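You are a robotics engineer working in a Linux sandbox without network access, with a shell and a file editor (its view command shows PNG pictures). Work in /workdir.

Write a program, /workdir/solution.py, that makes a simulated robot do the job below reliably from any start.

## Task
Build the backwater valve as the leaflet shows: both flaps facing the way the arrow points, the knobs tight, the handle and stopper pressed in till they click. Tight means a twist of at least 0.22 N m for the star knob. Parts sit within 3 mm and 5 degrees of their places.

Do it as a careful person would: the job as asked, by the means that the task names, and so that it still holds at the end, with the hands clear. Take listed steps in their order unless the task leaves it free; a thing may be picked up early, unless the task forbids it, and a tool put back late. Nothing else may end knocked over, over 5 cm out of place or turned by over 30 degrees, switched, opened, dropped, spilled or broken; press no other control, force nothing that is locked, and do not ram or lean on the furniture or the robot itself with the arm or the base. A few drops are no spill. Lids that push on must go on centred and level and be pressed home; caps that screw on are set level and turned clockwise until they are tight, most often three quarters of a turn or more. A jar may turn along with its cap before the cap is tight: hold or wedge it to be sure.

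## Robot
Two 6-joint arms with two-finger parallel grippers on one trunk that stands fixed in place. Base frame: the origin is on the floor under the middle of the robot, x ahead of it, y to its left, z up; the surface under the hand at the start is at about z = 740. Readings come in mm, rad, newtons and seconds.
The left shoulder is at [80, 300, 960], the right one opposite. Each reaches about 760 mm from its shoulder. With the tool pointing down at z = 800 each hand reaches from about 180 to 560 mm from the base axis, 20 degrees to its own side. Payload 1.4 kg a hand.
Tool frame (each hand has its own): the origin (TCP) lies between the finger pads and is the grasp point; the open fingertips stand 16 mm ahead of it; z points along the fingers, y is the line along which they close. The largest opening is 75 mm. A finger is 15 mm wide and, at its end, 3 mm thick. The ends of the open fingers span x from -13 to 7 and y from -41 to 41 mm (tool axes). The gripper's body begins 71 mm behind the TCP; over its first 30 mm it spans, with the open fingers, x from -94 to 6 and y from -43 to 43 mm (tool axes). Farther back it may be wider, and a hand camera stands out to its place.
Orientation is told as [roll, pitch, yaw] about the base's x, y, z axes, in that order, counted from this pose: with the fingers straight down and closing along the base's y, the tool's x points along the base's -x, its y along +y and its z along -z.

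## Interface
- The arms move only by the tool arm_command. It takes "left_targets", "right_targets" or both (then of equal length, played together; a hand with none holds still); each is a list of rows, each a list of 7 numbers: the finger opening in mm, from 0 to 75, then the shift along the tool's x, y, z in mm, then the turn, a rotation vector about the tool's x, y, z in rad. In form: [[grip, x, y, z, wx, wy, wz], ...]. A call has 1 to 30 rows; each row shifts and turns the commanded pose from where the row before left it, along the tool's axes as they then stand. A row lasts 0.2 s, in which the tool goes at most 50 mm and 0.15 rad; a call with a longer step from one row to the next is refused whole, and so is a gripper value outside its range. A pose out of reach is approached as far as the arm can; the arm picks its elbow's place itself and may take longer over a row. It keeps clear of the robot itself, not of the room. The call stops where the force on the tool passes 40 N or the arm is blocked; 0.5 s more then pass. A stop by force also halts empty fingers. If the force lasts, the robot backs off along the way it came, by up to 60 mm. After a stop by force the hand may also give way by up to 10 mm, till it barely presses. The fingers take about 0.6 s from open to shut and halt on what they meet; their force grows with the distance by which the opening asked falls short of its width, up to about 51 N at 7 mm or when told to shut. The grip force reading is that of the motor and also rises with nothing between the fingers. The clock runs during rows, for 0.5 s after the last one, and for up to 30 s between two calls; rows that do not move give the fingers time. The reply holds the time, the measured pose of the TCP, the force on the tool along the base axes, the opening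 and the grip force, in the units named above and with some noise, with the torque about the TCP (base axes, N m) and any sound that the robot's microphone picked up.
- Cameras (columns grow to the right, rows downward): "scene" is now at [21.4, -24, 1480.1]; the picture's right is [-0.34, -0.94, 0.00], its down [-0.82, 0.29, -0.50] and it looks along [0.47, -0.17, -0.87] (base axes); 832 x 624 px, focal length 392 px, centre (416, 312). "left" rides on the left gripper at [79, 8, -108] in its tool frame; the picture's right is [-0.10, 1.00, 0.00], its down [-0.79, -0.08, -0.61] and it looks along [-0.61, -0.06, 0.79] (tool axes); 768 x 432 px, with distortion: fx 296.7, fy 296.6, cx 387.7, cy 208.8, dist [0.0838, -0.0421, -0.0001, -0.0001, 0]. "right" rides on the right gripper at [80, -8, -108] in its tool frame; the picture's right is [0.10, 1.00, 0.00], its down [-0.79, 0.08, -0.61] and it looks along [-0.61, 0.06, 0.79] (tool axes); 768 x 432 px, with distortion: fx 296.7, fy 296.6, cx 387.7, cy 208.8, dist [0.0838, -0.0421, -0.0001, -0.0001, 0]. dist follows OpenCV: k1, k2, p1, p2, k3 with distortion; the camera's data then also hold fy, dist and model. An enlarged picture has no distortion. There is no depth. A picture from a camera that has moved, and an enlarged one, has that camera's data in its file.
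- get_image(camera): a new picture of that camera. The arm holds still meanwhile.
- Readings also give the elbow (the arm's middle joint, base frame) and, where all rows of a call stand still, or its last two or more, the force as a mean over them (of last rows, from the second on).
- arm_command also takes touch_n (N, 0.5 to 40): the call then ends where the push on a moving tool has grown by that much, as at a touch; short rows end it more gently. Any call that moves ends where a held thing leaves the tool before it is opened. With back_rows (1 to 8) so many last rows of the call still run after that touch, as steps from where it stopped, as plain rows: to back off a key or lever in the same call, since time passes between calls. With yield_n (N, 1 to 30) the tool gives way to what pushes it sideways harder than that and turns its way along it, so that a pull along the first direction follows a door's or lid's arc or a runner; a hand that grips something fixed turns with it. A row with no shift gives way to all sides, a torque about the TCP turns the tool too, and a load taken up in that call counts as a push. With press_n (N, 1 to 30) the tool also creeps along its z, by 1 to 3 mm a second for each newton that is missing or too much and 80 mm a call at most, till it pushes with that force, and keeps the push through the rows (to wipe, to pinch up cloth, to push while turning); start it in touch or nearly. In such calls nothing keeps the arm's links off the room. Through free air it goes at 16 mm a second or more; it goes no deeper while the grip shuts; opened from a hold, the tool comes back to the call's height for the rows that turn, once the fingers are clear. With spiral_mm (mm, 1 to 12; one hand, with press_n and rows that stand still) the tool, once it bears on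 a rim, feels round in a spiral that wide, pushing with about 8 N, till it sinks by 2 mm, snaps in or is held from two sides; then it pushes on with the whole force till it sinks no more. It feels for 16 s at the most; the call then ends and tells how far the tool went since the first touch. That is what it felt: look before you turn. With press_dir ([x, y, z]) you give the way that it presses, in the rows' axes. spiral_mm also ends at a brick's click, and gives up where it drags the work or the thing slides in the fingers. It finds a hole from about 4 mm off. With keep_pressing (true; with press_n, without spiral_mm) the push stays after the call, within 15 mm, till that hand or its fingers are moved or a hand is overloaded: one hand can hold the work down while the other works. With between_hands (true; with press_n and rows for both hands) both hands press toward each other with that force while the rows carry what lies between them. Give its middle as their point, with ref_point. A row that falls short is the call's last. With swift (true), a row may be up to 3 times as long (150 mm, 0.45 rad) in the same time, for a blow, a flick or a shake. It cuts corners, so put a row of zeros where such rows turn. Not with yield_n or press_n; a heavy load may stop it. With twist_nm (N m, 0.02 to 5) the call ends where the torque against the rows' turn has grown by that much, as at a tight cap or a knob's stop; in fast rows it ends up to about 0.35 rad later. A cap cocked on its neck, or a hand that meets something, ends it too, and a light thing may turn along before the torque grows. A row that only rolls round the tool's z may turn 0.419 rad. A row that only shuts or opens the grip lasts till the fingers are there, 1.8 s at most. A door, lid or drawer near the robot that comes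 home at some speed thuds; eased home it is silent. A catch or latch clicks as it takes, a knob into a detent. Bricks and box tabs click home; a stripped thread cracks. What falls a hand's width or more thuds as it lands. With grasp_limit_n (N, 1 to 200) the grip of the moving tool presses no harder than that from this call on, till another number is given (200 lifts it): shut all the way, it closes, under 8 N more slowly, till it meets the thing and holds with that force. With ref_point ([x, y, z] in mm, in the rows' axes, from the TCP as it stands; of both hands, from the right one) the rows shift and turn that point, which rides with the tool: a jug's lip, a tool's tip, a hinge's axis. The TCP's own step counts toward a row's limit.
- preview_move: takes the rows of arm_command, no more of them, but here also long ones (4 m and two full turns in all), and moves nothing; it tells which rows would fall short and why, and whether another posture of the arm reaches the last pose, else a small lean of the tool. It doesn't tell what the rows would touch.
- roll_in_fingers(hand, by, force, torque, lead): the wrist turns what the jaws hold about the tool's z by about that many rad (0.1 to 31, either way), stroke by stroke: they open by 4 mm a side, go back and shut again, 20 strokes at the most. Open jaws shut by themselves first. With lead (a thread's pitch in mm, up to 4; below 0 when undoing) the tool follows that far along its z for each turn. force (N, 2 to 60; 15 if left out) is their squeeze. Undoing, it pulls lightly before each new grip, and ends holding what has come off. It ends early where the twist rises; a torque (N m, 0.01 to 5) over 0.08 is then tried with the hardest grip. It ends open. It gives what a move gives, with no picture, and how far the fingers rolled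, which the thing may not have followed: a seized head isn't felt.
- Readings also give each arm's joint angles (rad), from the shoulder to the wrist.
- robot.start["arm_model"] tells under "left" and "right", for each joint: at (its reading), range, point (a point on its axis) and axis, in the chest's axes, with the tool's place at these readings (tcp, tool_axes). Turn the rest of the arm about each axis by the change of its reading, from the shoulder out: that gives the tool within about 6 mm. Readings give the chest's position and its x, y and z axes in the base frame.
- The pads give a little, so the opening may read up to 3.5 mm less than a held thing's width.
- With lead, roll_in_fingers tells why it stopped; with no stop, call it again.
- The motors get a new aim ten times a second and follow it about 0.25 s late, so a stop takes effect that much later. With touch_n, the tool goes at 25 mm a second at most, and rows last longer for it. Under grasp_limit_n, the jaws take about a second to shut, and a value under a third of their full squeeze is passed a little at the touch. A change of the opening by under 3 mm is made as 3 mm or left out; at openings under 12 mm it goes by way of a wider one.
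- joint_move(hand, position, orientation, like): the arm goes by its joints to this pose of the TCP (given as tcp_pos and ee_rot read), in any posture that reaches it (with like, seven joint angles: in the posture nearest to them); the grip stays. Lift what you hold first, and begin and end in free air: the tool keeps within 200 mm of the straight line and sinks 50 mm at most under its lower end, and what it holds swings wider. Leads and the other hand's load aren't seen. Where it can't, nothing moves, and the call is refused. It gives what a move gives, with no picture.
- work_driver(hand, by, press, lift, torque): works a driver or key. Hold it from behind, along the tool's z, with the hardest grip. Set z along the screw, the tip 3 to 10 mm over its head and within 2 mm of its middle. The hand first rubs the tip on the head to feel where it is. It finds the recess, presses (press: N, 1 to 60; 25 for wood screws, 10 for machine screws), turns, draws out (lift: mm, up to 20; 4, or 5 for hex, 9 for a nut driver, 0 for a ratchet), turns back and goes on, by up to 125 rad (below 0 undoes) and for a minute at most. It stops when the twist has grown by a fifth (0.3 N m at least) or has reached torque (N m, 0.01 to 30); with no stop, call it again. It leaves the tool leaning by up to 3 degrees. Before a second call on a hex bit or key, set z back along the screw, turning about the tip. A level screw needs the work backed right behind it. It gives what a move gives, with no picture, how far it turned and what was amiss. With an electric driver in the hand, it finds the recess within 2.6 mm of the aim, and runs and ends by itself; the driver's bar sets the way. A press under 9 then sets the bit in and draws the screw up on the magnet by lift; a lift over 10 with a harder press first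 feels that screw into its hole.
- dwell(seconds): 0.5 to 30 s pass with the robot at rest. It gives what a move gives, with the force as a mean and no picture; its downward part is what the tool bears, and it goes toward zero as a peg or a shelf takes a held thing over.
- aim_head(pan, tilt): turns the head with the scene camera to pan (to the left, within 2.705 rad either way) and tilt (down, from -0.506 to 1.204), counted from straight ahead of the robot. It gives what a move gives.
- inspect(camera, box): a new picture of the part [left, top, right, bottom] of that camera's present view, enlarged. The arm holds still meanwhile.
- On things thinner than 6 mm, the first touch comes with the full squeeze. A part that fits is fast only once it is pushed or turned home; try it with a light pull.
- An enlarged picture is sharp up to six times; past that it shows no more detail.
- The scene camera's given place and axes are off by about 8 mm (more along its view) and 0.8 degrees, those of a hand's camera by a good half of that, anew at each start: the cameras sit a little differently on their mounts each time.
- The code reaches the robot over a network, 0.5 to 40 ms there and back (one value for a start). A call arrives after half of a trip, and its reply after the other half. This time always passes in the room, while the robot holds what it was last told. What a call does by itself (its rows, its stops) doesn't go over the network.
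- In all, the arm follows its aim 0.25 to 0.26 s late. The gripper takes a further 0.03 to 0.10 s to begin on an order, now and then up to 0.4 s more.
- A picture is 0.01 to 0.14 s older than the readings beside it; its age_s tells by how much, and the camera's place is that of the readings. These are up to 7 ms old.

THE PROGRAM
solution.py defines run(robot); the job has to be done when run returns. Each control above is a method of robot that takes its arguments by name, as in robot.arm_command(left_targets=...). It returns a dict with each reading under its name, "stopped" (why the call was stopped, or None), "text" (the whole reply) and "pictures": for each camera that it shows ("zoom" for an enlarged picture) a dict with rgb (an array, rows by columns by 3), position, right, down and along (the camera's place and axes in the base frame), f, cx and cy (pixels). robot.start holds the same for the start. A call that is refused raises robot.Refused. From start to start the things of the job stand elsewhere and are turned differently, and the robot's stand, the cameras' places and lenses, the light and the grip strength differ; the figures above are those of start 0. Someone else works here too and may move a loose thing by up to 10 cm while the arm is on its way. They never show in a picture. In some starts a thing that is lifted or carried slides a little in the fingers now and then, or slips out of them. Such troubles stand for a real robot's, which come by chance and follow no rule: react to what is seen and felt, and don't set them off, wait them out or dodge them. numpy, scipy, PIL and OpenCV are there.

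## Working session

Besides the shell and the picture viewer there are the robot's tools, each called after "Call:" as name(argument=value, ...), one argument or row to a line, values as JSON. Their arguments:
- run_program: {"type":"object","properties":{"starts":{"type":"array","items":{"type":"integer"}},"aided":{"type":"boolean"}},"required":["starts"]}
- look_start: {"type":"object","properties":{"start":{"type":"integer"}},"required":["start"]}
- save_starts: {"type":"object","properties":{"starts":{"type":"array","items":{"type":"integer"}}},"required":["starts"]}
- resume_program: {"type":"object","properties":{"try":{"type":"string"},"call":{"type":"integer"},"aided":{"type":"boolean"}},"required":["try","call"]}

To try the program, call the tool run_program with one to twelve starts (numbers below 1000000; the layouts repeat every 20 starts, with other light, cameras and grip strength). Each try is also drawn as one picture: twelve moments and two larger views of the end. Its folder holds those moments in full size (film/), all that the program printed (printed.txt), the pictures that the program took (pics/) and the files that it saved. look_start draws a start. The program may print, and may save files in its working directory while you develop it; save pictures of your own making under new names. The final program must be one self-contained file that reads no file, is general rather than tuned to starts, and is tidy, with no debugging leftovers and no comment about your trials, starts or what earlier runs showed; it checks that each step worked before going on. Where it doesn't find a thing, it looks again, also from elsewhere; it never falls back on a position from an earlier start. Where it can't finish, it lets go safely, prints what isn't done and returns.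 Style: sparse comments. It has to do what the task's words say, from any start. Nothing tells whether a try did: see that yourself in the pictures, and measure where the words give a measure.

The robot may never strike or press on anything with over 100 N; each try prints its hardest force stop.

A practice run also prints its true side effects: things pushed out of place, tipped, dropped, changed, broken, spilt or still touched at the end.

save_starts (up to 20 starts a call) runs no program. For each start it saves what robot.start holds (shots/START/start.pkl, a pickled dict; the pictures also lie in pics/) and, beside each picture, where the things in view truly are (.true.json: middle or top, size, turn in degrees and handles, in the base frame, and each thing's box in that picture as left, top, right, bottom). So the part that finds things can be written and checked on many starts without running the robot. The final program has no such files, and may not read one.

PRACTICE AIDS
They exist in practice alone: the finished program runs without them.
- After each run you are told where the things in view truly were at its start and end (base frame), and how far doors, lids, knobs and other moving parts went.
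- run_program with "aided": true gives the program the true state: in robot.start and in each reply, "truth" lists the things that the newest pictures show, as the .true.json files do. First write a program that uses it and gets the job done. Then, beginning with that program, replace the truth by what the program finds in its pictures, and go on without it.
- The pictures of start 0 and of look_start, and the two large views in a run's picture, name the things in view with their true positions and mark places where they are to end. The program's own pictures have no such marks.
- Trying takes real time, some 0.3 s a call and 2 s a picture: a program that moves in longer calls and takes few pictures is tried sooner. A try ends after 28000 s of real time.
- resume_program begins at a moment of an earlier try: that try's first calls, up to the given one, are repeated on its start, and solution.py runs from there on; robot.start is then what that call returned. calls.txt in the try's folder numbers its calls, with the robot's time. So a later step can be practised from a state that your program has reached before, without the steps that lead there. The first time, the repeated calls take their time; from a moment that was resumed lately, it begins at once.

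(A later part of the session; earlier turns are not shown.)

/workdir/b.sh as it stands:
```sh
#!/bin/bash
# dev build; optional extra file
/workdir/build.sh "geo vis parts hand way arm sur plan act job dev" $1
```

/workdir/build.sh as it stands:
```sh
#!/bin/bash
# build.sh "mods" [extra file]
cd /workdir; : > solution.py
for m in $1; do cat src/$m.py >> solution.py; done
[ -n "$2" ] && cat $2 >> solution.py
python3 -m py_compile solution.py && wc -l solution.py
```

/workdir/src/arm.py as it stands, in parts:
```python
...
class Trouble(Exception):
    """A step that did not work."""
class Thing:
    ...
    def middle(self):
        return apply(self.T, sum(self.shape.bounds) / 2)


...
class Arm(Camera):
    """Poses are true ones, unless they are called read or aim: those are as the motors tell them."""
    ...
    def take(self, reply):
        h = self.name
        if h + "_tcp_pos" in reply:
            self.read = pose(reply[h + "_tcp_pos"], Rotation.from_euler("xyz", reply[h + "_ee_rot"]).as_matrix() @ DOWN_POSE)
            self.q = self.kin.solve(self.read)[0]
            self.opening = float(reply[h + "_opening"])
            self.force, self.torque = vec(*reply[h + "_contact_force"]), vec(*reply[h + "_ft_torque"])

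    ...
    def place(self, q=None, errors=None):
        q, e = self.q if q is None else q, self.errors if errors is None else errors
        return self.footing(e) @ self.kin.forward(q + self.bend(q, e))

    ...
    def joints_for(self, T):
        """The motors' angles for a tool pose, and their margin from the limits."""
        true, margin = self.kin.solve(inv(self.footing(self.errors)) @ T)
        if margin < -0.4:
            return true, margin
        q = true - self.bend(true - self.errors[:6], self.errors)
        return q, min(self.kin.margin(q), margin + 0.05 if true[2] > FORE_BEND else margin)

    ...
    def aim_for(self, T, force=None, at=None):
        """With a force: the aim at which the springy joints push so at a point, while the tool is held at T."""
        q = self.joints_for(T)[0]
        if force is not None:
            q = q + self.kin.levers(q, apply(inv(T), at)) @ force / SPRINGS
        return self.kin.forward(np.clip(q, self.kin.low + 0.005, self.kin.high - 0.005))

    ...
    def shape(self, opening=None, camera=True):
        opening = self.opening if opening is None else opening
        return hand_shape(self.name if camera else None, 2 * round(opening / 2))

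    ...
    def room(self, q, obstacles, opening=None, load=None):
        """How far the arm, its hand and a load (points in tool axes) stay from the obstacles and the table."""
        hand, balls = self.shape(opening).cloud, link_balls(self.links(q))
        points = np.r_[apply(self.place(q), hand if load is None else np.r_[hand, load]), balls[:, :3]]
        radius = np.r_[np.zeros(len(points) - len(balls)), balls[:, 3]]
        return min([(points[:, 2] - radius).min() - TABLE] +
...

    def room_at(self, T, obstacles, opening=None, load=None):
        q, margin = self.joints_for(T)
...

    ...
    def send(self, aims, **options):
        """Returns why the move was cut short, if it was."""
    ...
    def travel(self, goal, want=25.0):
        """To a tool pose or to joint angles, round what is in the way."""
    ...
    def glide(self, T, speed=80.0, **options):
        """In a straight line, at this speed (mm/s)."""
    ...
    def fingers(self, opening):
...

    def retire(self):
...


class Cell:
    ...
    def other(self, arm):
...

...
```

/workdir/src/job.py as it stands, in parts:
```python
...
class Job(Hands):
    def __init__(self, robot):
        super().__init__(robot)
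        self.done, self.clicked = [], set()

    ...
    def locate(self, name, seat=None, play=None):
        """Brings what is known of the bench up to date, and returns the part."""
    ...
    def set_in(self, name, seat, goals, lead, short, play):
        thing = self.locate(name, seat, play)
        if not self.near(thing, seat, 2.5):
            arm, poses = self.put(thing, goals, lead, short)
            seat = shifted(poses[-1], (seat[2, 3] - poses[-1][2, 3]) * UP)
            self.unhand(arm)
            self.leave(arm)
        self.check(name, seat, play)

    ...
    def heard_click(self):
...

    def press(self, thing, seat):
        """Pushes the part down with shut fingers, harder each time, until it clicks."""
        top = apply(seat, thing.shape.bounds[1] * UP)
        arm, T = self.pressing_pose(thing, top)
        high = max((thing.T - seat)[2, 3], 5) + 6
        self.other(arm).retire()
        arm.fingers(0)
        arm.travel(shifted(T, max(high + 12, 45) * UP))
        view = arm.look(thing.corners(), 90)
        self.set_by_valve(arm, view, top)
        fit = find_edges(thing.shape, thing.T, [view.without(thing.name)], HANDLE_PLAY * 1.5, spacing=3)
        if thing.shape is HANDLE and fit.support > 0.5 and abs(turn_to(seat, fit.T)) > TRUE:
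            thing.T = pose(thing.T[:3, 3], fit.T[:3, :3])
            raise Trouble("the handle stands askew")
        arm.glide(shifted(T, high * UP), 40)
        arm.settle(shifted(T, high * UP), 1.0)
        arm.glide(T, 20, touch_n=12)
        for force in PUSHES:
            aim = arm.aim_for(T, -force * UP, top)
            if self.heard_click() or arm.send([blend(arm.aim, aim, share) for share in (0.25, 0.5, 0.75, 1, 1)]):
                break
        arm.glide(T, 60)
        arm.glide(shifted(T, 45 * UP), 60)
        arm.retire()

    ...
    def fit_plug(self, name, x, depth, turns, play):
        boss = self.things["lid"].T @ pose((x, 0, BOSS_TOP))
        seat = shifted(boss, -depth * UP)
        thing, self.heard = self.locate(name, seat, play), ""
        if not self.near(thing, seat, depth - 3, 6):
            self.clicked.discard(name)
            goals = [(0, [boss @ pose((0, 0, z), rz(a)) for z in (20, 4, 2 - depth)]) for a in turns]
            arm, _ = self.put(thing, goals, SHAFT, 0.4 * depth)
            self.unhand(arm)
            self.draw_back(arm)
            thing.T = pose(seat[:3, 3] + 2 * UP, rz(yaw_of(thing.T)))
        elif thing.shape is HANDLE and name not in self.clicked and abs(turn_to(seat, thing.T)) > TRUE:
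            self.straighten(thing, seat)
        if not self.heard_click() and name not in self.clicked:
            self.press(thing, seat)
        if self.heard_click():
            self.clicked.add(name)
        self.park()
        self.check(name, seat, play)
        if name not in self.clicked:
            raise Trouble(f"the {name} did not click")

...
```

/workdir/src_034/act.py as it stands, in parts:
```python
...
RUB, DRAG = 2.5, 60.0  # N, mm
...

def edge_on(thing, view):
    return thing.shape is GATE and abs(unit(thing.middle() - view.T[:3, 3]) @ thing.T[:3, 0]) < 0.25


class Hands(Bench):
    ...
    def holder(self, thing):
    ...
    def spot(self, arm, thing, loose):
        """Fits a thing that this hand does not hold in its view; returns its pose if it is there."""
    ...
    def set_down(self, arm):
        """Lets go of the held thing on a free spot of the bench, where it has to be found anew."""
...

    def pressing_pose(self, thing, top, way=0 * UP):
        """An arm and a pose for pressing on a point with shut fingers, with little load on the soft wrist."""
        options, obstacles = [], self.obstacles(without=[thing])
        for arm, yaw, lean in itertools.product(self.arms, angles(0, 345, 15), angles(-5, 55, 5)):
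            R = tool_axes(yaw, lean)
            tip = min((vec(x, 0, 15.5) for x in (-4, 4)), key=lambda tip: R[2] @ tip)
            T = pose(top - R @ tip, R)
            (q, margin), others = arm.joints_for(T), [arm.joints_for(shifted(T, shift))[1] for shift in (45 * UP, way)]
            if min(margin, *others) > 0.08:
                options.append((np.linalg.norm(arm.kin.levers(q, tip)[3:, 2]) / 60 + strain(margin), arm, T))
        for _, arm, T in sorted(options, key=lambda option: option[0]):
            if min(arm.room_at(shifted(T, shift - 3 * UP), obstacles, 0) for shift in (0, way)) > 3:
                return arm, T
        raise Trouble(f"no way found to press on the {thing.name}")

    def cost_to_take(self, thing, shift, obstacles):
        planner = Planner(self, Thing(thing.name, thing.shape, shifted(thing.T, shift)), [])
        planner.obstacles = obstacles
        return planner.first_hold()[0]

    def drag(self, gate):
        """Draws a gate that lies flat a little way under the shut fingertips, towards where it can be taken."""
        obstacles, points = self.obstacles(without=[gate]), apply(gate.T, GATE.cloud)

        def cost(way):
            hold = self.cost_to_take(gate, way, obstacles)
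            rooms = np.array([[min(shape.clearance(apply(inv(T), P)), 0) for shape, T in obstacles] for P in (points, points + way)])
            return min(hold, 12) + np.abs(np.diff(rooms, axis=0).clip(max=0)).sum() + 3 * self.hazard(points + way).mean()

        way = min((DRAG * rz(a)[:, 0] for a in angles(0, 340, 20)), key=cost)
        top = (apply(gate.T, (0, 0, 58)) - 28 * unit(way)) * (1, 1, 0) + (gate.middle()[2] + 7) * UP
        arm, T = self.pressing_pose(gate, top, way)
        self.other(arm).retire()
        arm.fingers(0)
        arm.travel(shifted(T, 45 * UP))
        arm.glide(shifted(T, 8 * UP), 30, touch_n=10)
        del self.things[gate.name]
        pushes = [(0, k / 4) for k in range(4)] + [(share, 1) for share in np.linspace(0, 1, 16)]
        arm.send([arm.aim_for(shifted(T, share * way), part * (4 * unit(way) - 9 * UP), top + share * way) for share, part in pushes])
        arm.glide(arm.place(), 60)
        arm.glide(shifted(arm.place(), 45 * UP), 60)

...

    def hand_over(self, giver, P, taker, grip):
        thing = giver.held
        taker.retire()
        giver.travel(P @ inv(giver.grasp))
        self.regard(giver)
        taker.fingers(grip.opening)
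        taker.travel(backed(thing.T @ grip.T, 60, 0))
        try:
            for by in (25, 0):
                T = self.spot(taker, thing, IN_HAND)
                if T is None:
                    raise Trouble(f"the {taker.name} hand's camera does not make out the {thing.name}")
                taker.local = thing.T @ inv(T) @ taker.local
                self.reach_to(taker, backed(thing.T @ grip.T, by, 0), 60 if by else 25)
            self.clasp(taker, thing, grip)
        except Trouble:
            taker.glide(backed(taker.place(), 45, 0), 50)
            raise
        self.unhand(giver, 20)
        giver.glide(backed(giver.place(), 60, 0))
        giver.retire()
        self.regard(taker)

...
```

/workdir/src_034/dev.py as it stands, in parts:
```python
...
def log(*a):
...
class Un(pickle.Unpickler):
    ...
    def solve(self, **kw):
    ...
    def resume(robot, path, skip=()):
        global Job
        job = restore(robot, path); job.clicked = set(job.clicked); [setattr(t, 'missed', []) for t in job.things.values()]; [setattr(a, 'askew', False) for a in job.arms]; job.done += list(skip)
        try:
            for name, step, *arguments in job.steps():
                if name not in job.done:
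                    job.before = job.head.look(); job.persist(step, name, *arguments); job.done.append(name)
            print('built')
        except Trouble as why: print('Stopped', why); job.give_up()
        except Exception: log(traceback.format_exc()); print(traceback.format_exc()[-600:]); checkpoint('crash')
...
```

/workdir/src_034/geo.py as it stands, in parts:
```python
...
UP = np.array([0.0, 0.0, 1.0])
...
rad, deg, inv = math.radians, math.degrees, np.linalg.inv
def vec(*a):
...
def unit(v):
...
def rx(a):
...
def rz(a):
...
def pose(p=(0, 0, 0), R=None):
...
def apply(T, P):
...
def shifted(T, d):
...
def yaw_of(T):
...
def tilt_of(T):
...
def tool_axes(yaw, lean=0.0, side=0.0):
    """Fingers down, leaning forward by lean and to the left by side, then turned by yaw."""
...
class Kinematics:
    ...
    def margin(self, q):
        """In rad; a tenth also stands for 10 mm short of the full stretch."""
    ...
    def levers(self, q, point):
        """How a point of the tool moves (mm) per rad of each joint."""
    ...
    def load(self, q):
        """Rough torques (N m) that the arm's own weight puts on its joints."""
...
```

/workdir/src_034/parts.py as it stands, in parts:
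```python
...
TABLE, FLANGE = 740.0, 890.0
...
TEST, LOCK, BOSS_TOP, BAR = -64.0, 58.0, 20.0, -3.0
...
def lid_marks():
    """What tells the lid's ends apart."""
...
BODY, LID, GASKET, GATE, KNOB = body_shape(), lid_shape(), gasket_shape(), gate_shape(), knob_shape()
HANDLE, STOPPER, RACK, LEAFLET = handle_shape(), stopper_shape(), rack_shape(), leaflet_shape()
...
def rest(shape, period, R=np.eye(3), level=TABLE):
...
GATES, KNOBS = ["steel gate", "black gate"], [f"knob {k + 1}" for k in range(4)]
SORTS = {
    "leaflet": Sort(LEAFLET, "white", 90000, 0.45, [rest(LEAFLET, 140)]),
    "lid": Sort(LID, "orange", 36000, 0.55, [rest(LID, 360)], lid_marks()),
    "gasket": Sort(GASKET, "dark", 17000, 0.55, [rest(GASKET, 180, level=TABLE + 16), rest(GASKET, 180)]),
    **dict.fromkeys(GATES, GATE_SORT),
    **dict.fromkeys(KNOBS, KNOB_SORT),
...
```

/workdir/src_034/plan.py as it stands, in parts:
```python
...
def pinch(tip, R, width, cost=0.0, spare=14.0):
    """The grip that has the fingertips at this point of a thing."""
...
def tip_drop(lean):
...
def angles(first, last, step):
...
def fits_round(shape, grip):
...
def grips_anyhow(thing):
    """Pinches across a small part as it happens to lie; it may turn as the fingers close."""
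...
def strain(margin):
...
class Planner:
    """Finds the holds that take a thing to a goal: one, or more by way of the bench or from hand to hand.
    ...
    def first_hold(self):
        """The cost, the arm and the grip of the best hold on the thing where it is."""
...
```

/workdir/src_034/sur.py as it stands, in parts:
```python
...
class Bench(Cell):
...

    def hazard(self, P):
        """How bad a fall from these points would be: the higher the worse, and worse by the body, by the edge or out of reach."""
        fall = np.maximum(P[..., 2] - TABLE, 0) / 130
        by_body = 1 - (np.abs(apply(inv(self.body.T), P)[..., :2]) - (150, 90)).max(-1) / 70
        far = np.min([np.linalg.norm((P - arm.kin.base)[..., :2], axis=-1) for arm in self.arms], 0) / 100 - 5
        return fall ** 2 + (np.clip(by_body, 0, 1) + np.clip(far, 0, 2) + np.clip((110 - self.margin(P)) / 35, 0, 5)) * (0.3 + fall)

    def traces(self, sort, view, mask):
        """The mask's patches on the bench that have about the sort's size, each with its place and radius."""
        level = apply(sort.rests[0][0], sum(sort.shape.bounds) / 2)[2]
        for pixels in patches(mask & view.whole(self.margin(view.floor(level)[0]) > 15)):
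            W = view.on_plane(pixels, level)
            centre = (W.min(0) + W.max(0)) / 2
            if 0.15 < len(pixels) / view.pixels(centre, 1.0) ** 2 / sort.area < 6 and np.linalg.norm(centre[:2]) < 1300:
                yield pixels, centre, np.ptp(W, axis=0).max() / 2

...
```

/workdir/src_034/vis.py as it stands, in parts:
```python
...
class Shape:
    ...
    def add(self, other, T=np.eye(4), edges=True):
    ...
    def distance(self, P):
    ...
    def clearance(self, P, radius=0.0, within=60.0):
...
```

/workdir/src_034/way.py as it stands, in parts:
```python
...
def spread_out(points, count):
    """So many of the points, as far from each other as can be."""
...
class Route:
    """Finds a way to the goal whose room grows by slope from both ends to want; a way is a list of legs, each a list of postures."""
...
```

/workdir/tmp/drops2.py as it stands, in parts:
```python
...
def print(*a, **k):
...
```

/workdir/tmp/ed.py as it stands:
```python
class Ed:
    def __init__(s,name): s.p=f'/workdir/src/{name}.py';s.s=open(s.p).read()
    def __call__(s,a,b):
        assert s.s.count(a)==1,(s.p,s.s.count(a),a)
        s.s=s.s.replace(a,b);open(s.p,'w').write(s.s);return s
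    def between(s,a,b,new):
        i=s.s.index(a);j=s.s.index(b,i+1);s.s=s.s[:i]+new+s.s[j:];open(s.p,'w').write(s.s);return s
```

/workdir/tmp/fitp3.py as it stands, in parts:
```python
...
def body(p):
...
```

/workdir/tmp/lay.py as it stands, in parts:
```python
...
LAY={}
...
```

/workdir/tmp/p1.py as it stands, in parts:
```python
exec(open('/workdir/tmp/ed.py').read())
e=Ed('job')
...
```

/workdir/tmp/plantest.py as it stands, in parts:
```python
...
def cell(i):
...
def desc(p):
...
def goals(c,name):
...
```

```bash
cd /workdir && cat > tmp/p2.py <<'E'
exec(open('/workdir/tmp/ed.py').read())
e=Ed('job')
e('''        thing, self.heard = self.locate(name, seat, play), ""
''','''        thing = self.locate(name, seat, play)
''')
e('''            self.clicked.discard(name)
''','''            self.heard = ""
''')
e('''pose(seat[:3, 3] + 2 * UP, rz(yaw_of(thing.T)))''','''pose((*seat[:2, 3], max(thing.T[2, 3], seat[2, 3] + 2)), rz(yaw_of(thing.T)))''')
e('''thing.shape is HANDLE and name not in self.clicked and abs''','''thing.shape is HANDLE and not self.heard_click() and abs''')
e('''        if not self.heard_click() and name not in self.clicked:
            self.press(thing, seat)
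        if self.heard_click():
            self.clicked.add(name)
''','''        if not self.heard_click():
            self.press(thing, seat)
''')
e('''        if name not in self.clicked:
            raise''','''        if not self.heard_click():
            raise''')
e('''        self.done, self.clicked = [], set()''','''        self.done = []''')
e('''        arm, T = self.pressing_pose(thing, top)
''','''        arm, T, *_ = self.pressing_pose(thing, [top], [0 * UP])
''')
e=Ed('dev'); e('job.clicked = set(job.clicked); ','')
e=Ed('act')
e.between('''    def pressing_pose(''','''    def cost_to_take''','''    def pressing_pose(self, thing, tops, ways):
        """An arm and a pose for pressing with shut fingers on one of the points and going one of the ways, and those two."""
        obstacles = self.obstacles(without=[thing])
        axes = [tool_axes(yaw, lean) for yaw, lean in itertools.product(angles(0, 345, 15), angles(-5, 55, 5))]
        tips = [vec(math.copysign(4, -R[2, 0]), 0, 15.5) for R in axes]
        for way, top in itertools.product(ways, tops):
            options, poses = [], np.array([pose(top - R @ tip, R) for R, tip in zip(axes, tips)])
            for arm in self.arms:
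                margins = np.array([arm.margins(shifted(poses, shift)) for shift in (0 * UP, 45 * UP, way)])
                for k in np.flatnonzero(margins.min(0) > 0.08):
                    wrist_load = np.linalg.norm(arm.kin.levers(arm.joints_for(poses[k])[0], tips[k])[3:, 2])
                    options.append((wrist_load / 60 + strain(margins[0, k]), arm, poses[k]))
            for _, arm, T in sorted(options, key=lambda option: option[0]):
                if all(arm.room_at(shifted(T, shift - 3 * UP), obstacles, 0) > 2 for shift in (0, way, way / 2, 48 * UP)):
                    return arm, T, top, way
        raise Trouble(f"no way found to press on the {thing.name}")

''')
e.between('''    def drag(self''','''    def hand_over''','''    def drag(self, thing):
        """Draws a thing a little way under the shut fingertips, towards where it can be taken."""
        obstacles, points = self.obstacles(without=[thing]), apply(thing.T, thing.shape.cloud)

        def cost(way):
            rooms = np.array([[min(shape.clearance(apply(inv(T), P)), 0) for shape, T in obstacles] for P in (points, points + way)])
            clash = np.abs(np.diff(rooms, axis=0).clip(max=0)).sum()
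            return min(self.cost_to_take(thing, way, obstacles), 12) + clash + 3 * self.hazard(points + way).mean()

        ways = sorted((DRAG * rz(a)[:, 0] for a in angles(0, 340, 20)), key=cost)[:7]
        arm, T, top, way = self.pressing_pose(thing, list(upper_points(thing)), ways)
        self.other(arm).retire()
        arm.fingers(0)
        arm.travel(shifted(T, 45 * UP))
        seen = self.spot(arm, thing, thing.play)
        T = T if seen is None else shifted(T, (seen @ inv(thing.T) @ np.r_[top, 1])[:3] - top)
        del self.things[thing.name]
        arm.glide(shifted(T, 8 * UP), 30, touch_n=10)
        pushes = [(0, k / 4) for k in range(4)] + [(share, 1) for share in np.linspace(0, 1, 16)]
        arm.send([arm.aim_for(shifted(T, share * way), part * (4 * unit(way) - 9 * UP), top + share * way) for share, part in pushes])
        arm.glide(arm.place(), 60)
        arm.glide(shifted(arm.place(), 45 * UP), 60)

    def move_aside(self, thing):
        """Gets a thing, in whatever way it can, to where there is more room."""
        if not self.holder(thing):
            cost, arm, grip = Planner(self, thing, [], grips_anyhow(thing)).first_hold()
            if np.isfinite(cost):
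                self.take(thing, arm, grip)
            else:
                self.drag(thing)
        if self.holder(thing):
            self.set_down(self.holder(thing))

''')
e('''def edge_on(thing, view):''','''def upper_points(thing):
    """Points on the thing's upper side, the middle first."""
    points = apply(thing.T, thing.shape.cloud)
    for x, y, _ in np.r_[[points.mean(0)], spread_out(0.8 * points + 0.2 * points.mean(0), 8)]:
        column = np.array([(x, y, z) for z in np.arange(points[:, 2].max(), TABLE, -1)])
        yield from column[thing.shape.distance(apply(inv(thing.T), column)) < 0][:1]


def edge_on(thing, view):''')
e=Ed('sur')
e.between('''    def hazard(self''','''    def traces''','''    def hazard(self, P):
        """How bad a fall from these points would be: the higher the worse, and worse by the edge, out of reach, by or behind the body."""
        def by_body(P, within):
            return np.clip(1 - (np.abs(apply(inv(self.body.T), P)[..., :2]) - (150, 90)).max(-1) / within, 0, 1)

        def out_of_reach(arm):
            way = (arm.kin.base - P) * (1, 1, 0)
            far = np.linalg.norm(way, axis=-1)
            return np.clip(far / 100 - 5, 0, 2) + by_body(P + 150 * way / far[..., None], 30)

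        fall, by_edge = np.maximum(P[..., 2] - TABLE, 0) / 130, np.clip((110 - self.margin(P)) / 35, 0, 5)
        return fall ** 2 + (by_body(P, 70) + np.minimum(*map(out_of_reach, self.arms)) + by_edge) * (0.3 + fall)

''')
e=Ed('parts')
e('''[rest(LID, 360)], lid_marks())''','''[rest(LID, 360), rest(LID, 360, rx(math.pi))], lid_marks())''')
E
python3 tmp/p2.py; ./b.sh; cat tmp/fplan.py tmp/rum.py; sed -n '/^def shifted/,/^$/p;/^def tool_axes/,/^$/p' src/geo.py; ls tmp/found_* | tr '\n' ' '
```

```text
3054 solution.py
import sys; A=sys.argv; sys.argv=A[:1]
exec(open('/workdir/tmp/ld.py').read())
import glob
s=open('/workdir/tmp/plantest.py').read(); exec(s[s.index('def desc'):s.index("if __name__")])
for f in sorted(glob.glob(f"/workdir/tmp/found_{os.environ.get('RUN','030')}_*.pkl")):
    tag='/'.join(f[:-4].split('_')[-2:])
    if A[1]!='all' and tag not in A[1].split(',') and tag.split('/')[0] not in A[1].split(','): continue
    u=Un(open(f,'rb'));u.robot=None;d=u.load(); c,n=d['cell'],d['name']; th=c.things[n]; t=time.time()
    if len(A)>2: 
        for k in list(c.things):
            if k in GATES+['gasket'] and k!=n and c.things[k].T[2,3]<800 and k in c.done: del c.things[k]
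    pl=Planner(c,th,goals(c,n))
    try: p=pl.solve(); r=f'{pl.total:.1f} '+desc(p)
    except Trouble: 
        q=Planner(c,th,goals(c,n)); r=f'NONE reach {np.isfinite(q.rest[0]).sum()} first {q.first_hold()[0]:.1f} any {Planner(c,th,[],grips_anyhow(th)).first_hold()[0]:.1f}'
    print(tag,n[:7],apply(inv(c.body.T),th.middle()).round().astype(int),f't{deg(tilt_of(th.T)):.0f} {time.time()-t:.0f}s',r,flush=True)
import sys; A=sys.argv; sys.argv=A[:1]
exec(open('/workdir/tmp/ld.py').read())
import glob,json
RUN=os.environ.get('RUN','030'); tiles=[]
def cases():
  for f in sorted(glob.glob(f'/workdir/runs/{RUN}_start*/drop_*.pkl'),key=lambda f:(f.split('/')[3],int(f.split('_')[-1][:-4]))):
    tag=f"{f.split('/')[3][9:]}/{f.split('_')[-1][:-4]}"
    if A[1]!='all' and tag not in A[1].split(',') and tag.split('/')[0] not in A[1].split(','): continue
    u=Un(open(f,'rb'));u.robot=None;d=u.load()
    if d['truth'] and d['truth'][0]['centre'][2]>700: yield f,tag,d
def prepare(f,d):
    c=d['cell']; wide,zoom=map(unpack,d['views'][:2]); n=int(f.split('_')[-1][:-4]); D=os.path.dirname(f)
    c.before=unpack(d['before'])
    def look(points=None,margin=0):
        box=None if points is None else c.head.box(np.atleast_2d(points),margin)
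        if box is None: v=copy.copy(wide)
        else:
            k=832/(box[2]-box[0]); f_,c_=wide.f*k,(wide.c+.5-box[:2])*k-.5
            ims=[cv2.warpAffine(s.rgb,np.c_[f_/s.f*np.eye(2),c_-f_/s.f*s.c],(832,624),flags=cv2.INTER_CUBIC) for s in (wide,zoom)]
            m=cv2.erode(cv2.warpAffine(np.ones((624,832),np.uint8),np.c_[f_/zoom.f*np.eye(2),c_-f_/zoom.f*zoom.c],(832,624)),np.ones((9,9)))
            v=View(dict(rgb=np.where(m[...,None]>0,ims[1],ims[0]),f=f_,cx=c_[0]+.5,cy=c_[1]+.5),wide.T)
        v.blocks=c.blocks('scene'); return v
    c.head.look=look; return c,zoom,wide
if __name__=='__main__' or 1:
  for f,tag,d in cases():
    c,v,wide=prepare(f,d); t=d['truth'][0]; name=d['name']; p=np.array(t['centre']); shape=SORTS[name].shape; size=math.dist(*shape.bounds)/2
    t0=time.time(); th=c.rummage(name,c.head,c.head.look()); how='rum'
    if not th: th=c.find(name,c.head,c.head.look()); how='find'
    print(tag,name[:7],'t',t['tilt'],f'{time.time()-t0:.0f}s',th and f"{how} t{deg(tilt_of(th.T)):.0f} d{(th.middle()-p).round().astype(int)}",flush=True)
    if th: c.things[name]=th; del c.head.look; th.view=None; c.before=None; DEV['cell']=c; c.robot=R0; dump(f'/workdir/tmp/found_{RUN}_{tag.replace("/","_")}.pkl',dict(cell=c,name=name)); DEV['cell']=None
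    v=v if v.inside(v.project(p)) else wide; im=v.rgb.copy()
    if th:
        for uu,vv in v.edges_of(shape,th.T,2)[1]: im[int(round(vv)),int(round(uu))]=(0,255,0)
    uv=v.project(p); s=v.pixels(p,size*1.15); M=np.array([[70/s,0,70-uv[0]*70/s],[0,70/s,70-uv[1]*70/s]]); im=cv2.warpAffine(im,M,(140,140)); cv2.putText(im,tag,(2,11),0,0.42,(0,255,255),1); tiles.append(im)
  while len(tiles)%8: tiles.append(0*tiles[0])
  cv2.imwrite(f'/workdir/tmp/{os.environ.get("OUT","a")}.jpg',np.vstack([np.hstack(tiles[i:i+8]) for i in range(0,len(tiles),8)])[...,::-1])
def shifted(T, d):
    T = T.copy()
    T[..., :3, 3] += d
    return T

def tool_axes(yaw, lean=0.0, side=0.0):
    """Fingers down, leaning forward by lean and to the left by side, then turned by yaw."""
    return rz(yaw) @ ry(-lean) @ rx(side) @ DOWN_POSE

tmp/found_031_11_1153.pkl tmp/found_031_11_190.pkl tmp/found_031_11_934.pkl tmp/found_031_13_478.pkl tmp/found_031_13_643.pkl tmp/found_031_13_675.pkl tmp/found_031_16_892.pkl tmp/found_031_17_1301.pkl tmp/found_031_17_225.pkl tmp/found_031_19_97.pkl tmp/found_031_5_88.pkl 
```

```bash
cd /workdir && cat tmp/plantest.py; cat tmp/map.py; nproc; free -g | head -2
```

```text
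import os,sys;os.environ['MODS']='geo vis parts hand way arm sur plan act job'
exec(open('/workdir/dv.py').read());exec(open('/workdir/tmp/lay.py').read().replace('from geo import *','').replace('def P(','def P_(').replace('K={','K_={'))
class RB: start=pickle.load(open('/workdir/shots/2/start.pkl','rb'))
HID={18:(-20,155),8:(21,173),4:(-54,194),13:(-57,-131),15:(-62,147)}
def cell(i):
    c=Job(RB);L=LAY[i];c.body=c.things['body']=Thing('body',BODY,L['body']);c.top=(L['body']@pose((0,110,-150)),vec(640,370))
    for n,m,s,z in (('steel flap gate','steel gate',GATE,750),('black flap gate','black gate',GATE,750),('backwater valve lid','lid',LID,740),('lid gasket','gasket',GASKET,756),('lever block','block',BLOCK,740),('test stopper','stopper',STOPPER,740)):
        if n in L: c.things[m]=Thing(m,s,P_(L[n][0],z))
    for g in ('steel gate','black gate'): c.things[g].T=c.things[g].T@pose((-4,0,0))
    c.things['rest']=Thing('rest',REST,shifted(c.things['gasket'].T,-16*UP));c.things['rack']=Thing('rack',RACK,c.things['steel gate'].T@pose((-35,0,-10)))
    c.things['leaflet']=Thing('leaflet',LEAFLET,c.at(*{0:(383,289),13:(278,293),15:(298,300),4:(289,298)}.get(i,(300,300)),-150,-.2))
    Ks=[P_(t,740) for t in L['star knob']]+([c.at(*HID[i],-150)] if i in HID else [])
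    for k,T in enumerate(sorted(Ks,key=lambda T:-(inv(c.body.T)@T)[1,3])): c.things[f'knob {k+1}']=Thing(f'knob {k+1}',KNOB,T)
    if i==0: c.things['stopper']=Thing('stopper',STOPPER,c.at(383,-124,-150))
    t=L['locking handle'][0];Rr=rz(rad(t['yaw']))@rx(rad(t['tilt']));c.things['handle']=Thing('handle',HANDLE,pose(vec(*t['centre'])-Rr@vec(0,0,29),Rr))
    return c
def desc(p):
    def g(a,x):
        z=x.T[:3,2];return f"{a.name[0].upper()}w{x.width:.0f}({np.round(apply(x.T,(0,0,14))).astype(int).tolist()} {deg(math.acos(-z[2])):.0f})".replace(', ',',')
    o=[]
    for s in p:
        o.append(g(s[1],s[2]) if s[0]=='take' else f"lay{np.round(s[1][:2,3])}" if s[0]=='lay' else f"PASS t{deg(tilt_of(s[1])):.0f} "+g(s[2],s[3]) if s[0]=='pass' else 'put%.0f'%(s[1][-1][2,3]-890)+(' s%.0f'%deg(gap(s[1][-1],s[1][-3])[1]) if len(s[1])>4 else ''))
    return ' '.join(o)
def goals(c,name):
    at=c.at
    if 'gate' in name:
        x=SLOTS[name[0]=='b'];return [((e-FLOOR)/40,[at(x,0,z) for z in (22,8,e)]) for e in np.arange(FLOOR, -85, 10.5)]
    if name=='gasket': return [(0,[at(0,0,z,a) for z in (42,25,8.5)]) for a in (0,math.pi)]
    if name=='lid': return [(0,[at(0,0,z) for z in (42,25,3)])]
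    if name=='handle': return [(0,[at(LOCK,0,z,a) for z in (43,27,-9)]) for a in (0,math.pi)]
    if name=='stopper': return [(0,[at(TEST,0,z,a) for z in (43,27,10.5)]) for a in angles(0,345,15)]
    x,y=STUDS[int(name[-1])-1];return [(co,[at(x,y,z,a) for z in (40,24,18)]+strokes(at(x,y,11,a),st)) for a in angles(0,348,12) for co,st in STROKES]
if __name__=='__main__':
  only=sys.argv[2].split(',') if len(sys.argv)>2 else None
  for i in (map(int,sys.argv[1].split(',')) if sys.argv[1]!='all' else LAY):
    c=cell(i);print('--',i)
    for n in ['steel gate','black gate','gasket','lid']+KNOBS+['handle','stopper']:
        if n not in c.things: continue
        G=goals(c,n);t0=time.time()
        if not only or any(o in n for o in only):
            try: pl=Planner(c,c.things[n],G);p=pl.solve();print(f'  {n:10} {pl.total:.1f} {time.time()-t0:.1f}s',desc(p),flush=True)
            except Trouble as e: print(f'  {n:10} FAIL {time.time()-t0:.1f}s pick',np.isfinite(pl.rest[0]).sum(),'put',np.isfinite(pl.put.min(0)).sum(),flush=True)
        c.things[n].T=G[0][1][-1]
        if n=='gasket': c.things[n].T=c.body.T
  import resource;print('rss',resource.getrusage(resource.RUSAGE_SELF).ru_maxrss//1024)
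def topdown(c,extra=(),s=0.55):
    im=np.full((int(1000*s),int(1500*s),3),255,np.uint8)
    def px(P): P=np.atleast_2d(P);return np.c_[(750-P[:,1])*s,(1000-P[:,0])*s].round().astype(np.int32)
    T,h=c.top;cv2.polylines(im,[px(apply(T,np.c_[rectangle(-h[0],h[0],-h[1],h[1]),np.zeros(4)]))],True,(200,200,200))
    for n,t in list(c.things.items()):
        for p in t.shape.corners: cv2.polylines(im,[cv2.convexHull(px(apply(t.T,p)))],True,(0,0,0))
        cv2.putText(im,n[:1]+n[-1:] if 'knob' in n else n[:4],tuple(map(int,px(t.middle())[0])),0,.4,(255,0,0))
    for sh,T,col in extra:
        for p in sh.corners: cv2.polylines(im,[cv2.convexHull(px(apply(T,p)))],True,col)
    for a in c.arms:
        for r in (5,620,680): cv2.circle(im,tuple(map(int,px(a.kin.base)[0])),int(r*s),(0,160,0))
    return im
2
               total        used        free      shared  buff/cache   available
Mem:               3           0           3           0           0           3
```

```bash
cd /workdir && cat > tmp/vd.py <<'E'
# virtual recovery loop
import sys; A=sys.argv; sys.argv=A[:1]
exec(open('/workdir/tmp/ld.py').read())
import glob
s=open('/workdir/tmp/plantest.py').read(); exec(s[s.index('def desc'):s.index("if __name__")])
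class Stop(Exception): pass
def vloop(c,n,tries=6):
    th=c.things[n]; out=[]
    for k in range(tries):
        pl=Planner(c,th,goals(c,n))
        try: p=pl.solve(); return True,out+[f'{pl.total:.1f} '+desc(p)]
        except Trouble: pass
        if np.isfinite(Planner(c,th,[],grips_anyhow(th)).first_hold()[0]): return True,out+['aside']
        pp=c.pressing_pose; got=[]
        def spy(*a):
            got.append(pp(*a)); raise Stop
        c.pressing_pose=spy
        try: c.drag(th)
        except Stop: arm,T,top,way=got[0]; th.T=shifted(th.T,way); out.append(f'drag {arm.name[0]} {way[:2].round()} lean {180-deg(tilt_of(T)):.0f}')
        except Trouble as e: return False,out+['no press']
        finally: del c.pressing_pose
    return False,out
if __name__=='__main__' and len(A)>1:
  for f in sorted(glob.glob(f"/workdir/tmp/found_{os.environ.get('RUN','030')}_*.pkl")):
    tag='/'.join(f[:-4].split('_')[-2:])
    if A[1]!='all' and tag not in A[1].split(',') and tag.split('/')[0] not in A[1].split(','): continue
    u=Un(open(f,'rb'));u.robot=None;d=u.load(); c,n=d['cell'],d['name']; th=c.things[n]; t=time.time()
    print(tag,n[:7],apply(inv(c.body.T),th.middle()).round().astype(int),f't{deg(tilt_of(th.T)):.0f}',*vloop(c,n),f'{time.time()-t:.0f}s',flush=True)
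E
ls runs/034_start{1,4}/drop_*; RUN=034 python3 tmp/rum.py 1/239,4/236,4/488 2>&1 | tail; RUN=034 python3 tmp/vd.py all; RUN=031 python3 tmp/vd.py all
```

```text
runs/034_start1/drop_111.pkl
runs/034_start1/drop_216.pkl
runs/034_start1/drop_239.pkl
runs/034_start1/drop_432.pkl
runs/034_start1/drop_461.pkl
runs/034_start1/drop_619.pkl
runs/034_start1/drop_645.pkl
runs/034_start1/drop_85.pkl
runs/034_start4/drop_135.pkl
runs/034_start4/drop_236.pkl
runs/034_start4/drop_455.pkl
runs/034_start4/drop_489.pkl
runs/034_start4/drop_605.pkl
runs/034_start4/drop_637.pkl
runs/034_start4/drop_92.pkl
1/239 black g t 68 5s rum t67 d[ 0 -1  0]
4/236 black g t 99 18s None
1/239 black g [-272   72 -115] t67 True ['drag l [-60.   0.] lean 30', '5.2 Lw44([7,0,125] 90) PASS t21 Rw6([0,-41,97] 45) put-100'] 6s
11/1153 stopper [ 321 -178 -133] t106 True ['4.9 Rw35([-7,0,15] 105) PASS t69 Lw26([0,0,24] 38) put10'] 7s
11/190 black g [-278 -103 -129] t90 True ['10.0 Lw44([-1,0,128] 112) PASS t44 Rw6([0,41,97] 45) PASS t76 Lw14([0,9,118] 60) put-132'] 3s
11/934 handle [ 376 -172 -138] t98 True ['0.8 Rw56([0,-3,47] 75) put-9'] 0s
13/478 knob 2 [  -3 -117 -138] t180 True ['8.8 Lw18([0,0,3] 135) PASS t81 Rw37([-2,-2,10] 23) lay[302. 206.] Lw37([-2,-2,10] 15) put11 s18'] 11s
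13/643 handle [ -46 -164 -138] t98 True ['aside'] 5s
13/675 stopper [ 386   76 -134] t104 True ['aside'] 6s
16/892 stopper [  26  248 -133] t106 False ['no press'] 6s
17/1301 stopper [ 252  -55 -133] t106 True ['5.1 Rw35([-7,0,13] 90) PASS t108 Lw26([0,0,24] 45) put10'] 5s
17/225 black g [-162 -154 -125] t92 True ['8.9 Lw6([0,41,22] 97) PASS t40 Rw6([0,-41,97] 38) put-100'] 2s
19/97 steel g [ 268   31 -129] t98 True ['7.6 Rw44([2,0,128] 128) PASS t56 Lw6([0,-41,97] 83) put-90'] 2s
5/88 steel g [-241  -50 -125] t91 True ['drag l [10. 59.] lean 10', '8.9 Lw44([-4,0,128] 105) PASS t51 Rw6([0,41,97] 68) PASS t53 Lw14([0,9,118] 60) put-132'] 5s
```

```bash
cd /workdir && cat > tmp/p3.py <<'E'
exec(open('/workdir/tmp/ed.py').read())
e=Ed('plan')
e('''def grips_from_below(''','''def grips_through_hole():
    """For the lid on its back: one finger in the TEST hole, the other round the edge."""
    for lean, flip in itertools.product(angles(0, 45, 7.5), (0, math.pi)):
        yield pinch((-93, 0, 9 - tip_drop(lean)), rx(math.pi) @ tool_axes(math.pi / 2 + flip, lean), 38, 5.0, 8)


def grips_from_below(''')
e('''    return kind._replace(grips=[grip for grip in kind.grips() if fits_round(shape, grip)])''','''    return kind._replace(grips=[grip for grip in kind.grips() if fits_round(shape, grip)] + [*grips_through_hole()] * (shape is LID))''')
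E
python3 tmp/p3.py; cat > tmp/mc.py <<'E'
import sys; A=sys.argv; sys.argv=A[:1]
s=open('/workdir/tmp/plantest.py').read(); exec(s[:s.index("if __name__")])
s=open('/workdir/tmp/vd.py').read(); exec(s[s.index('class Stop'):s.index("if __name__")])
rng=np.random.default_rng(int(A[3]) if len(A)>3 else 0)
for i in (map(int,A[1].split(',')) if A[1]!='all' else LAY):
    c=cell(i)
    for n in ['steel gate','black gate','gasket','lid']+KNOBS+['handle','stopper']:
        if n not in c.things: continue
        G=goals(c,n); th=c.things[n]; home=th.T; hm=th.middle()
        if any(o in n for o in A[2].split(',')):
            rests=SORTS[n].rests[1:] if th.shape in (GATE,LID,GASKET) else SORTS[n].rests
            for _ in range(300):
                f=rng.uniform(0.4 if th.shape is LID else 0,0.75); p=(hm+(G[0][1][0][:3,3]-hm)*f)[:2]+rng.normal(size=2)*(35+70*f)
                T=pose((*p,0),rz(rng.uniform(0,6.3)))@rests[rng.integers(len(rests))][0]; P=apply(T,th.shape.cloud)
                if c.margin(P).min()>0 and all(sh.clearance(apply(inv(O),P))>0.5 for sh,O in c.obstacles(without=[th])): break
            th.T=T; t=time.time(); at=apply(inv(c.body.T),th.middle())[:2].round().astype(int)
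            ok,out=vloop(c,n)
            print('OK ' if ok else 'BAD',i,n[:7],at,f't{deg(tilt_of(T)):.0f} r{min(math.dist(p,a.kin.base[:2]) for a in c.arms):.0f}',len(out)-1,out[-1][:75],f'{time.time()-t:.0f}s',flush=True)
        c.things[n].T=G[0][1][-1] if n!='gasket' else c.body.T
E
export OMP_NUM_THREADS=1; timeout 560 python3 tmp/mc.py all lid > tmp/mc_lid.txt 2>&1 & OMP_NUM_THREADS=1 timeout 560 python3 tmp/mc.py all gate,gasket > tmp/mc_g.txt 2>&1; wait; cat tmp/mc_lid.txt; grep -c OK tmp/mc_g.txt; grep -v "^OK" tmp/mc_g.txt
```

```text
Traceback (most recent call last):
  File "/workdir/tmp/mc.py", line 17, in <module>
    ok,out=vloop(c,n)
           ^^^^^
NameError: name 'vloop' is not defined
0
Traceback (most recent call last):
  File "/workdir/tmp/mc.py", line 17, in <module>
    ok,out=vloop(c,n)
           ^^^^^
NameError: name 'vloop' is not defined
```

```bash
cd /workdir && sed -i "s/exec(s\[s.index('class Stop'):s.index(\"if __name__\")\])/exec(s[s.index('class Stop'):s.rindex(\"if __name__\")])/" tmp/mc.py; export OMP_NUM_THREADS=1; timeout 560 python3 tmp/mc.py all lid > tmp/mc_lid.txt 2>&1 & OMP_NUM_THREADS=1 timeout 560 python3 tmp/mc.py all gate,gasket > tmp/mc_g.txt 2>&1; wait; cut -c1-125 tmp/mc_lid.txt; grep -c OK tmp/mc_g.txt; grep -v "^OK" tmp/mc_g.txt
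```

```text
OK  0 lid [243  99] t180 r583 4 29.1 Rw38([-93,0,3] 135) PASS t81 Lw14([-3,10,18] 45) PASS t18 Rw14([-3,-9, 33s
OK  1 lid [258  59] t180 r572 0 27.2 Rw38([-93,0,3] 135) PASS t91 Lw14([-3,-9,18] 52) put3 4s
OK  2 lid [275 -20] t180 r490 1 25.8 Rw38([-93,0,3] 135) PASS t91 Lw14([-3,11,18] 52) put3 25s
OK  3 lid [257  10] t180 r523 2 27.4 Rw38([-93,0,3] 135) PASS t88 Lw14([-3,11,18] 52) put3 12s
OK  4 lid [274  20] t180 r589 0 31.5 Lw38([-93,0,3] 135) PASS t89 Rw14([-3,-4,16] 15) PASS t31 Lw36([-64,0, 6s
OK  5 lid [349 -78] t180 r441 1 25.0 Rw38([-93,0,3] 135) PASS t133 Lw14([-3,11,18] 52) put3 16s
OK  6 lid [321 -17] t180 r519 2 29.4 Rw38([-93,0,3] 135) PASS t92 Lw14([-3,9,18] 52) PASS t39 Rw14([-3,-9,1 21s
OK  8 lid [432 -17] t180 r522 0 24.4 Rw38([-93,0,3] 135) PASS t106 Lw14([-3,11,18] 52) put3 3s
OK  9 lid [347 -34] t180 r495 0 29.5 Rw38([-93,0,3] 135) PASS t92 Lw14([-3,9,18] 52) PASS t43 Rw14([-3,-9,1 4s
OK  10 lid [295  77] t180 r588 4 29.9 Rw38([-93,0,3] 142) PASS t88 Lw36([-64,0,17] 45) put3 21s
OK  11 lid [335  16] t180 r526 2 28.4 Rw38([-93,0,3] 135) PASS t98 Lw36([-64,0,15] 30) put3 14s
OK  12 lid [344  27] t180 r554 0 26.2 Rw38([-93,0,3] 135) PASS t87 Lw14([-3,-9,18] 52) put3 3s
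OK  13 lid [272   6] t180 r499 0 30.9 Lw38([-93,0,3] 135) PASS t84 Rw14([-3,10,18] 45) PASS t28 Lw14([-3,-9, 3s
OK  14 lid [318  29] t180 r501 0 24.0 Rw38([-93,0,3] 135) PASS t81 Lw14([-3,4,16] 15) put3 5s
OK  15 lid [292 -31] t180 r327 0 32.1 Rw38([-93,0,3] 135) PASS t83 Lw14([-3,-9,18] 52) PASS t39 Rw14([-3,9,1 6s
OK  16 lid [328 -31] t180 r479 0 24.3 Rw38([-93,0,3] 135) PASS t107 Lw14([-3,10,18] 45) put3 3s
OK  17 lid [298  29] t180 r540 0 24.8 Rw38([-93,0,3] 135) PASS t106 Lw14([-3,11,18] 52) put3 3s
OK  18 lid [395 -27] t180 r517 0 29.3 Rw38([-93,0,3] 135) PASS t88 Lw14([-3,9,18] 52) PASS t22 Rw14([-3,-9,1 4s
OK  19 lid [288 -59] t180 r452 0 26.7 Rw38([-93,0,3] 135) PASS t87 Lw14([-3,11,18] 52) put3 3s
30
BAD 1 steel g [-34 157] t88 r711 0 no press 2s
BAD 1 black g [ 62 160] t88 r686 0 no press 3s
BAD 1 gasket [-85 -16] t0 r576 0 no press 25s
BAD 2 steel g [-166  216] t93 r746 0 no press 2s
BAD 3 black g [-115  163] t88 r695 0 no press 2s
BAD 5 steel g [-31 170] t88 r740 0 no press 2s
BAD 5 black g [-54 292] t88 r852 0 no press 2s
BAD 6 steel g [-187  170] t88 r726 0 no press 2s
BAD 6 black g [-167  167] t88 r730 0 no press 2s
BAD 8 steel g [-138  192] t93 r730 0 no press 2s
BAD 8 black g [-88 163] t88 r719 0 no press 2s
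BAD 9 black g [-196  245] t93 r779 0 no press 2s
BAD 10 steel g [-113  160] t93 r707 0 no press 2s
BAD 10 black g [-66 157] t88 r721 0 no press 2s
BAD 11 steel g [-149  158] t93 r683 1 no press 4s
BAD 11 black g [-127  169] t93 r698 0 no press 2s
BAD 12 steel g [-27 204] t93 r752 0 no press 2s
BAD 12 black g [-106  217] t93 r781 0 no press 2s
BAD 16 steel g [-134  183] t88 r711 0 no press 2s
BAD 16 black g [-76 185] t93 r727 0 no press 2s
BAD 16 gasket [-110   29] t0 r568 0 no press 13s
BAD 17 steel g [ 60 169] t88 r708 0 no press 2s
BAD 17 black g [-76 228] t93 r783 0 no press 2s
BAD 18 steel g [-134  163] t93 r720 0 no press 2s
BAD 18 black g [-107  181] t88 r746 0 no press 2s
BAD 19 steel g [-166  291] t93 r810 0 no press 1s
BAD 19 black g [-16 163] t93 r727 0 no press 2s
```

```bash
cd /workdir && export OMP_NUM_THREADS=1; timeout 570 python3 tmp/mc.py all handle,stopper > tmp/mc_h.txt 2>&1 & OMP_NUM_THREADS=1 timeout 570 python3 tmp/mc.py all "knob 1,knob 3" > tmp/mc_k.txt 2>&1; wait; for f in h k; do grep -c OK tmp/mc_$f.txt; grep -v "^OK" tmp/mc_$f.txt; grep "^OK" tmp/mc_$f.txt | awk '/r[0-9]+ [1-9]/' | cut -c1-70; done
```

```text
38
OK  1 handle [167 -40] t98 r472 1 3.3 Rw56([0,-3,48] 98) lay[ 429. -44
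35
BAD 0 knob 1 [-126  113] t0 r530 0 no press 31s
BAD 8 knob 1 [  0 169] t90 r727 0 no press 8s
BAD 18 knob 1 [ -9 127] t56 r673 0 no press 11s
```

```bash
cd /workdir && cat > tmp/p4.py <<'E'
exec(open('/workdir/tmp/ed.py').read())
e=Ed('dev')
e('''    _send = Arm.send
''','''    _low = Route.low_and_level
    def low_and_level(self):
        legs = _low(self)
        if not legs: log('ROUTE fallback')
        else:
            P = np.array([apply(self.arm.place(q), self.load.mean(0)) for q in legs[0]]); h = self.arm.cell.hazard(P)
            log(f'route top {P[:, 2].max():.0f} ends {P[0, 2]:.0f} {P[-1, 2]:.0f} hazard {h.mean():.1f} max {h.max():.1f}')
        return legs
    Route.low_and_level = low_and_level
    _send = Arm.send
''')
e("'move_aside', 'drag',","'move_aside', 'drag', 'straighten',")
E
python3 tmp/p4.py; ./b.sh
```

```text
3069 solution.py
```

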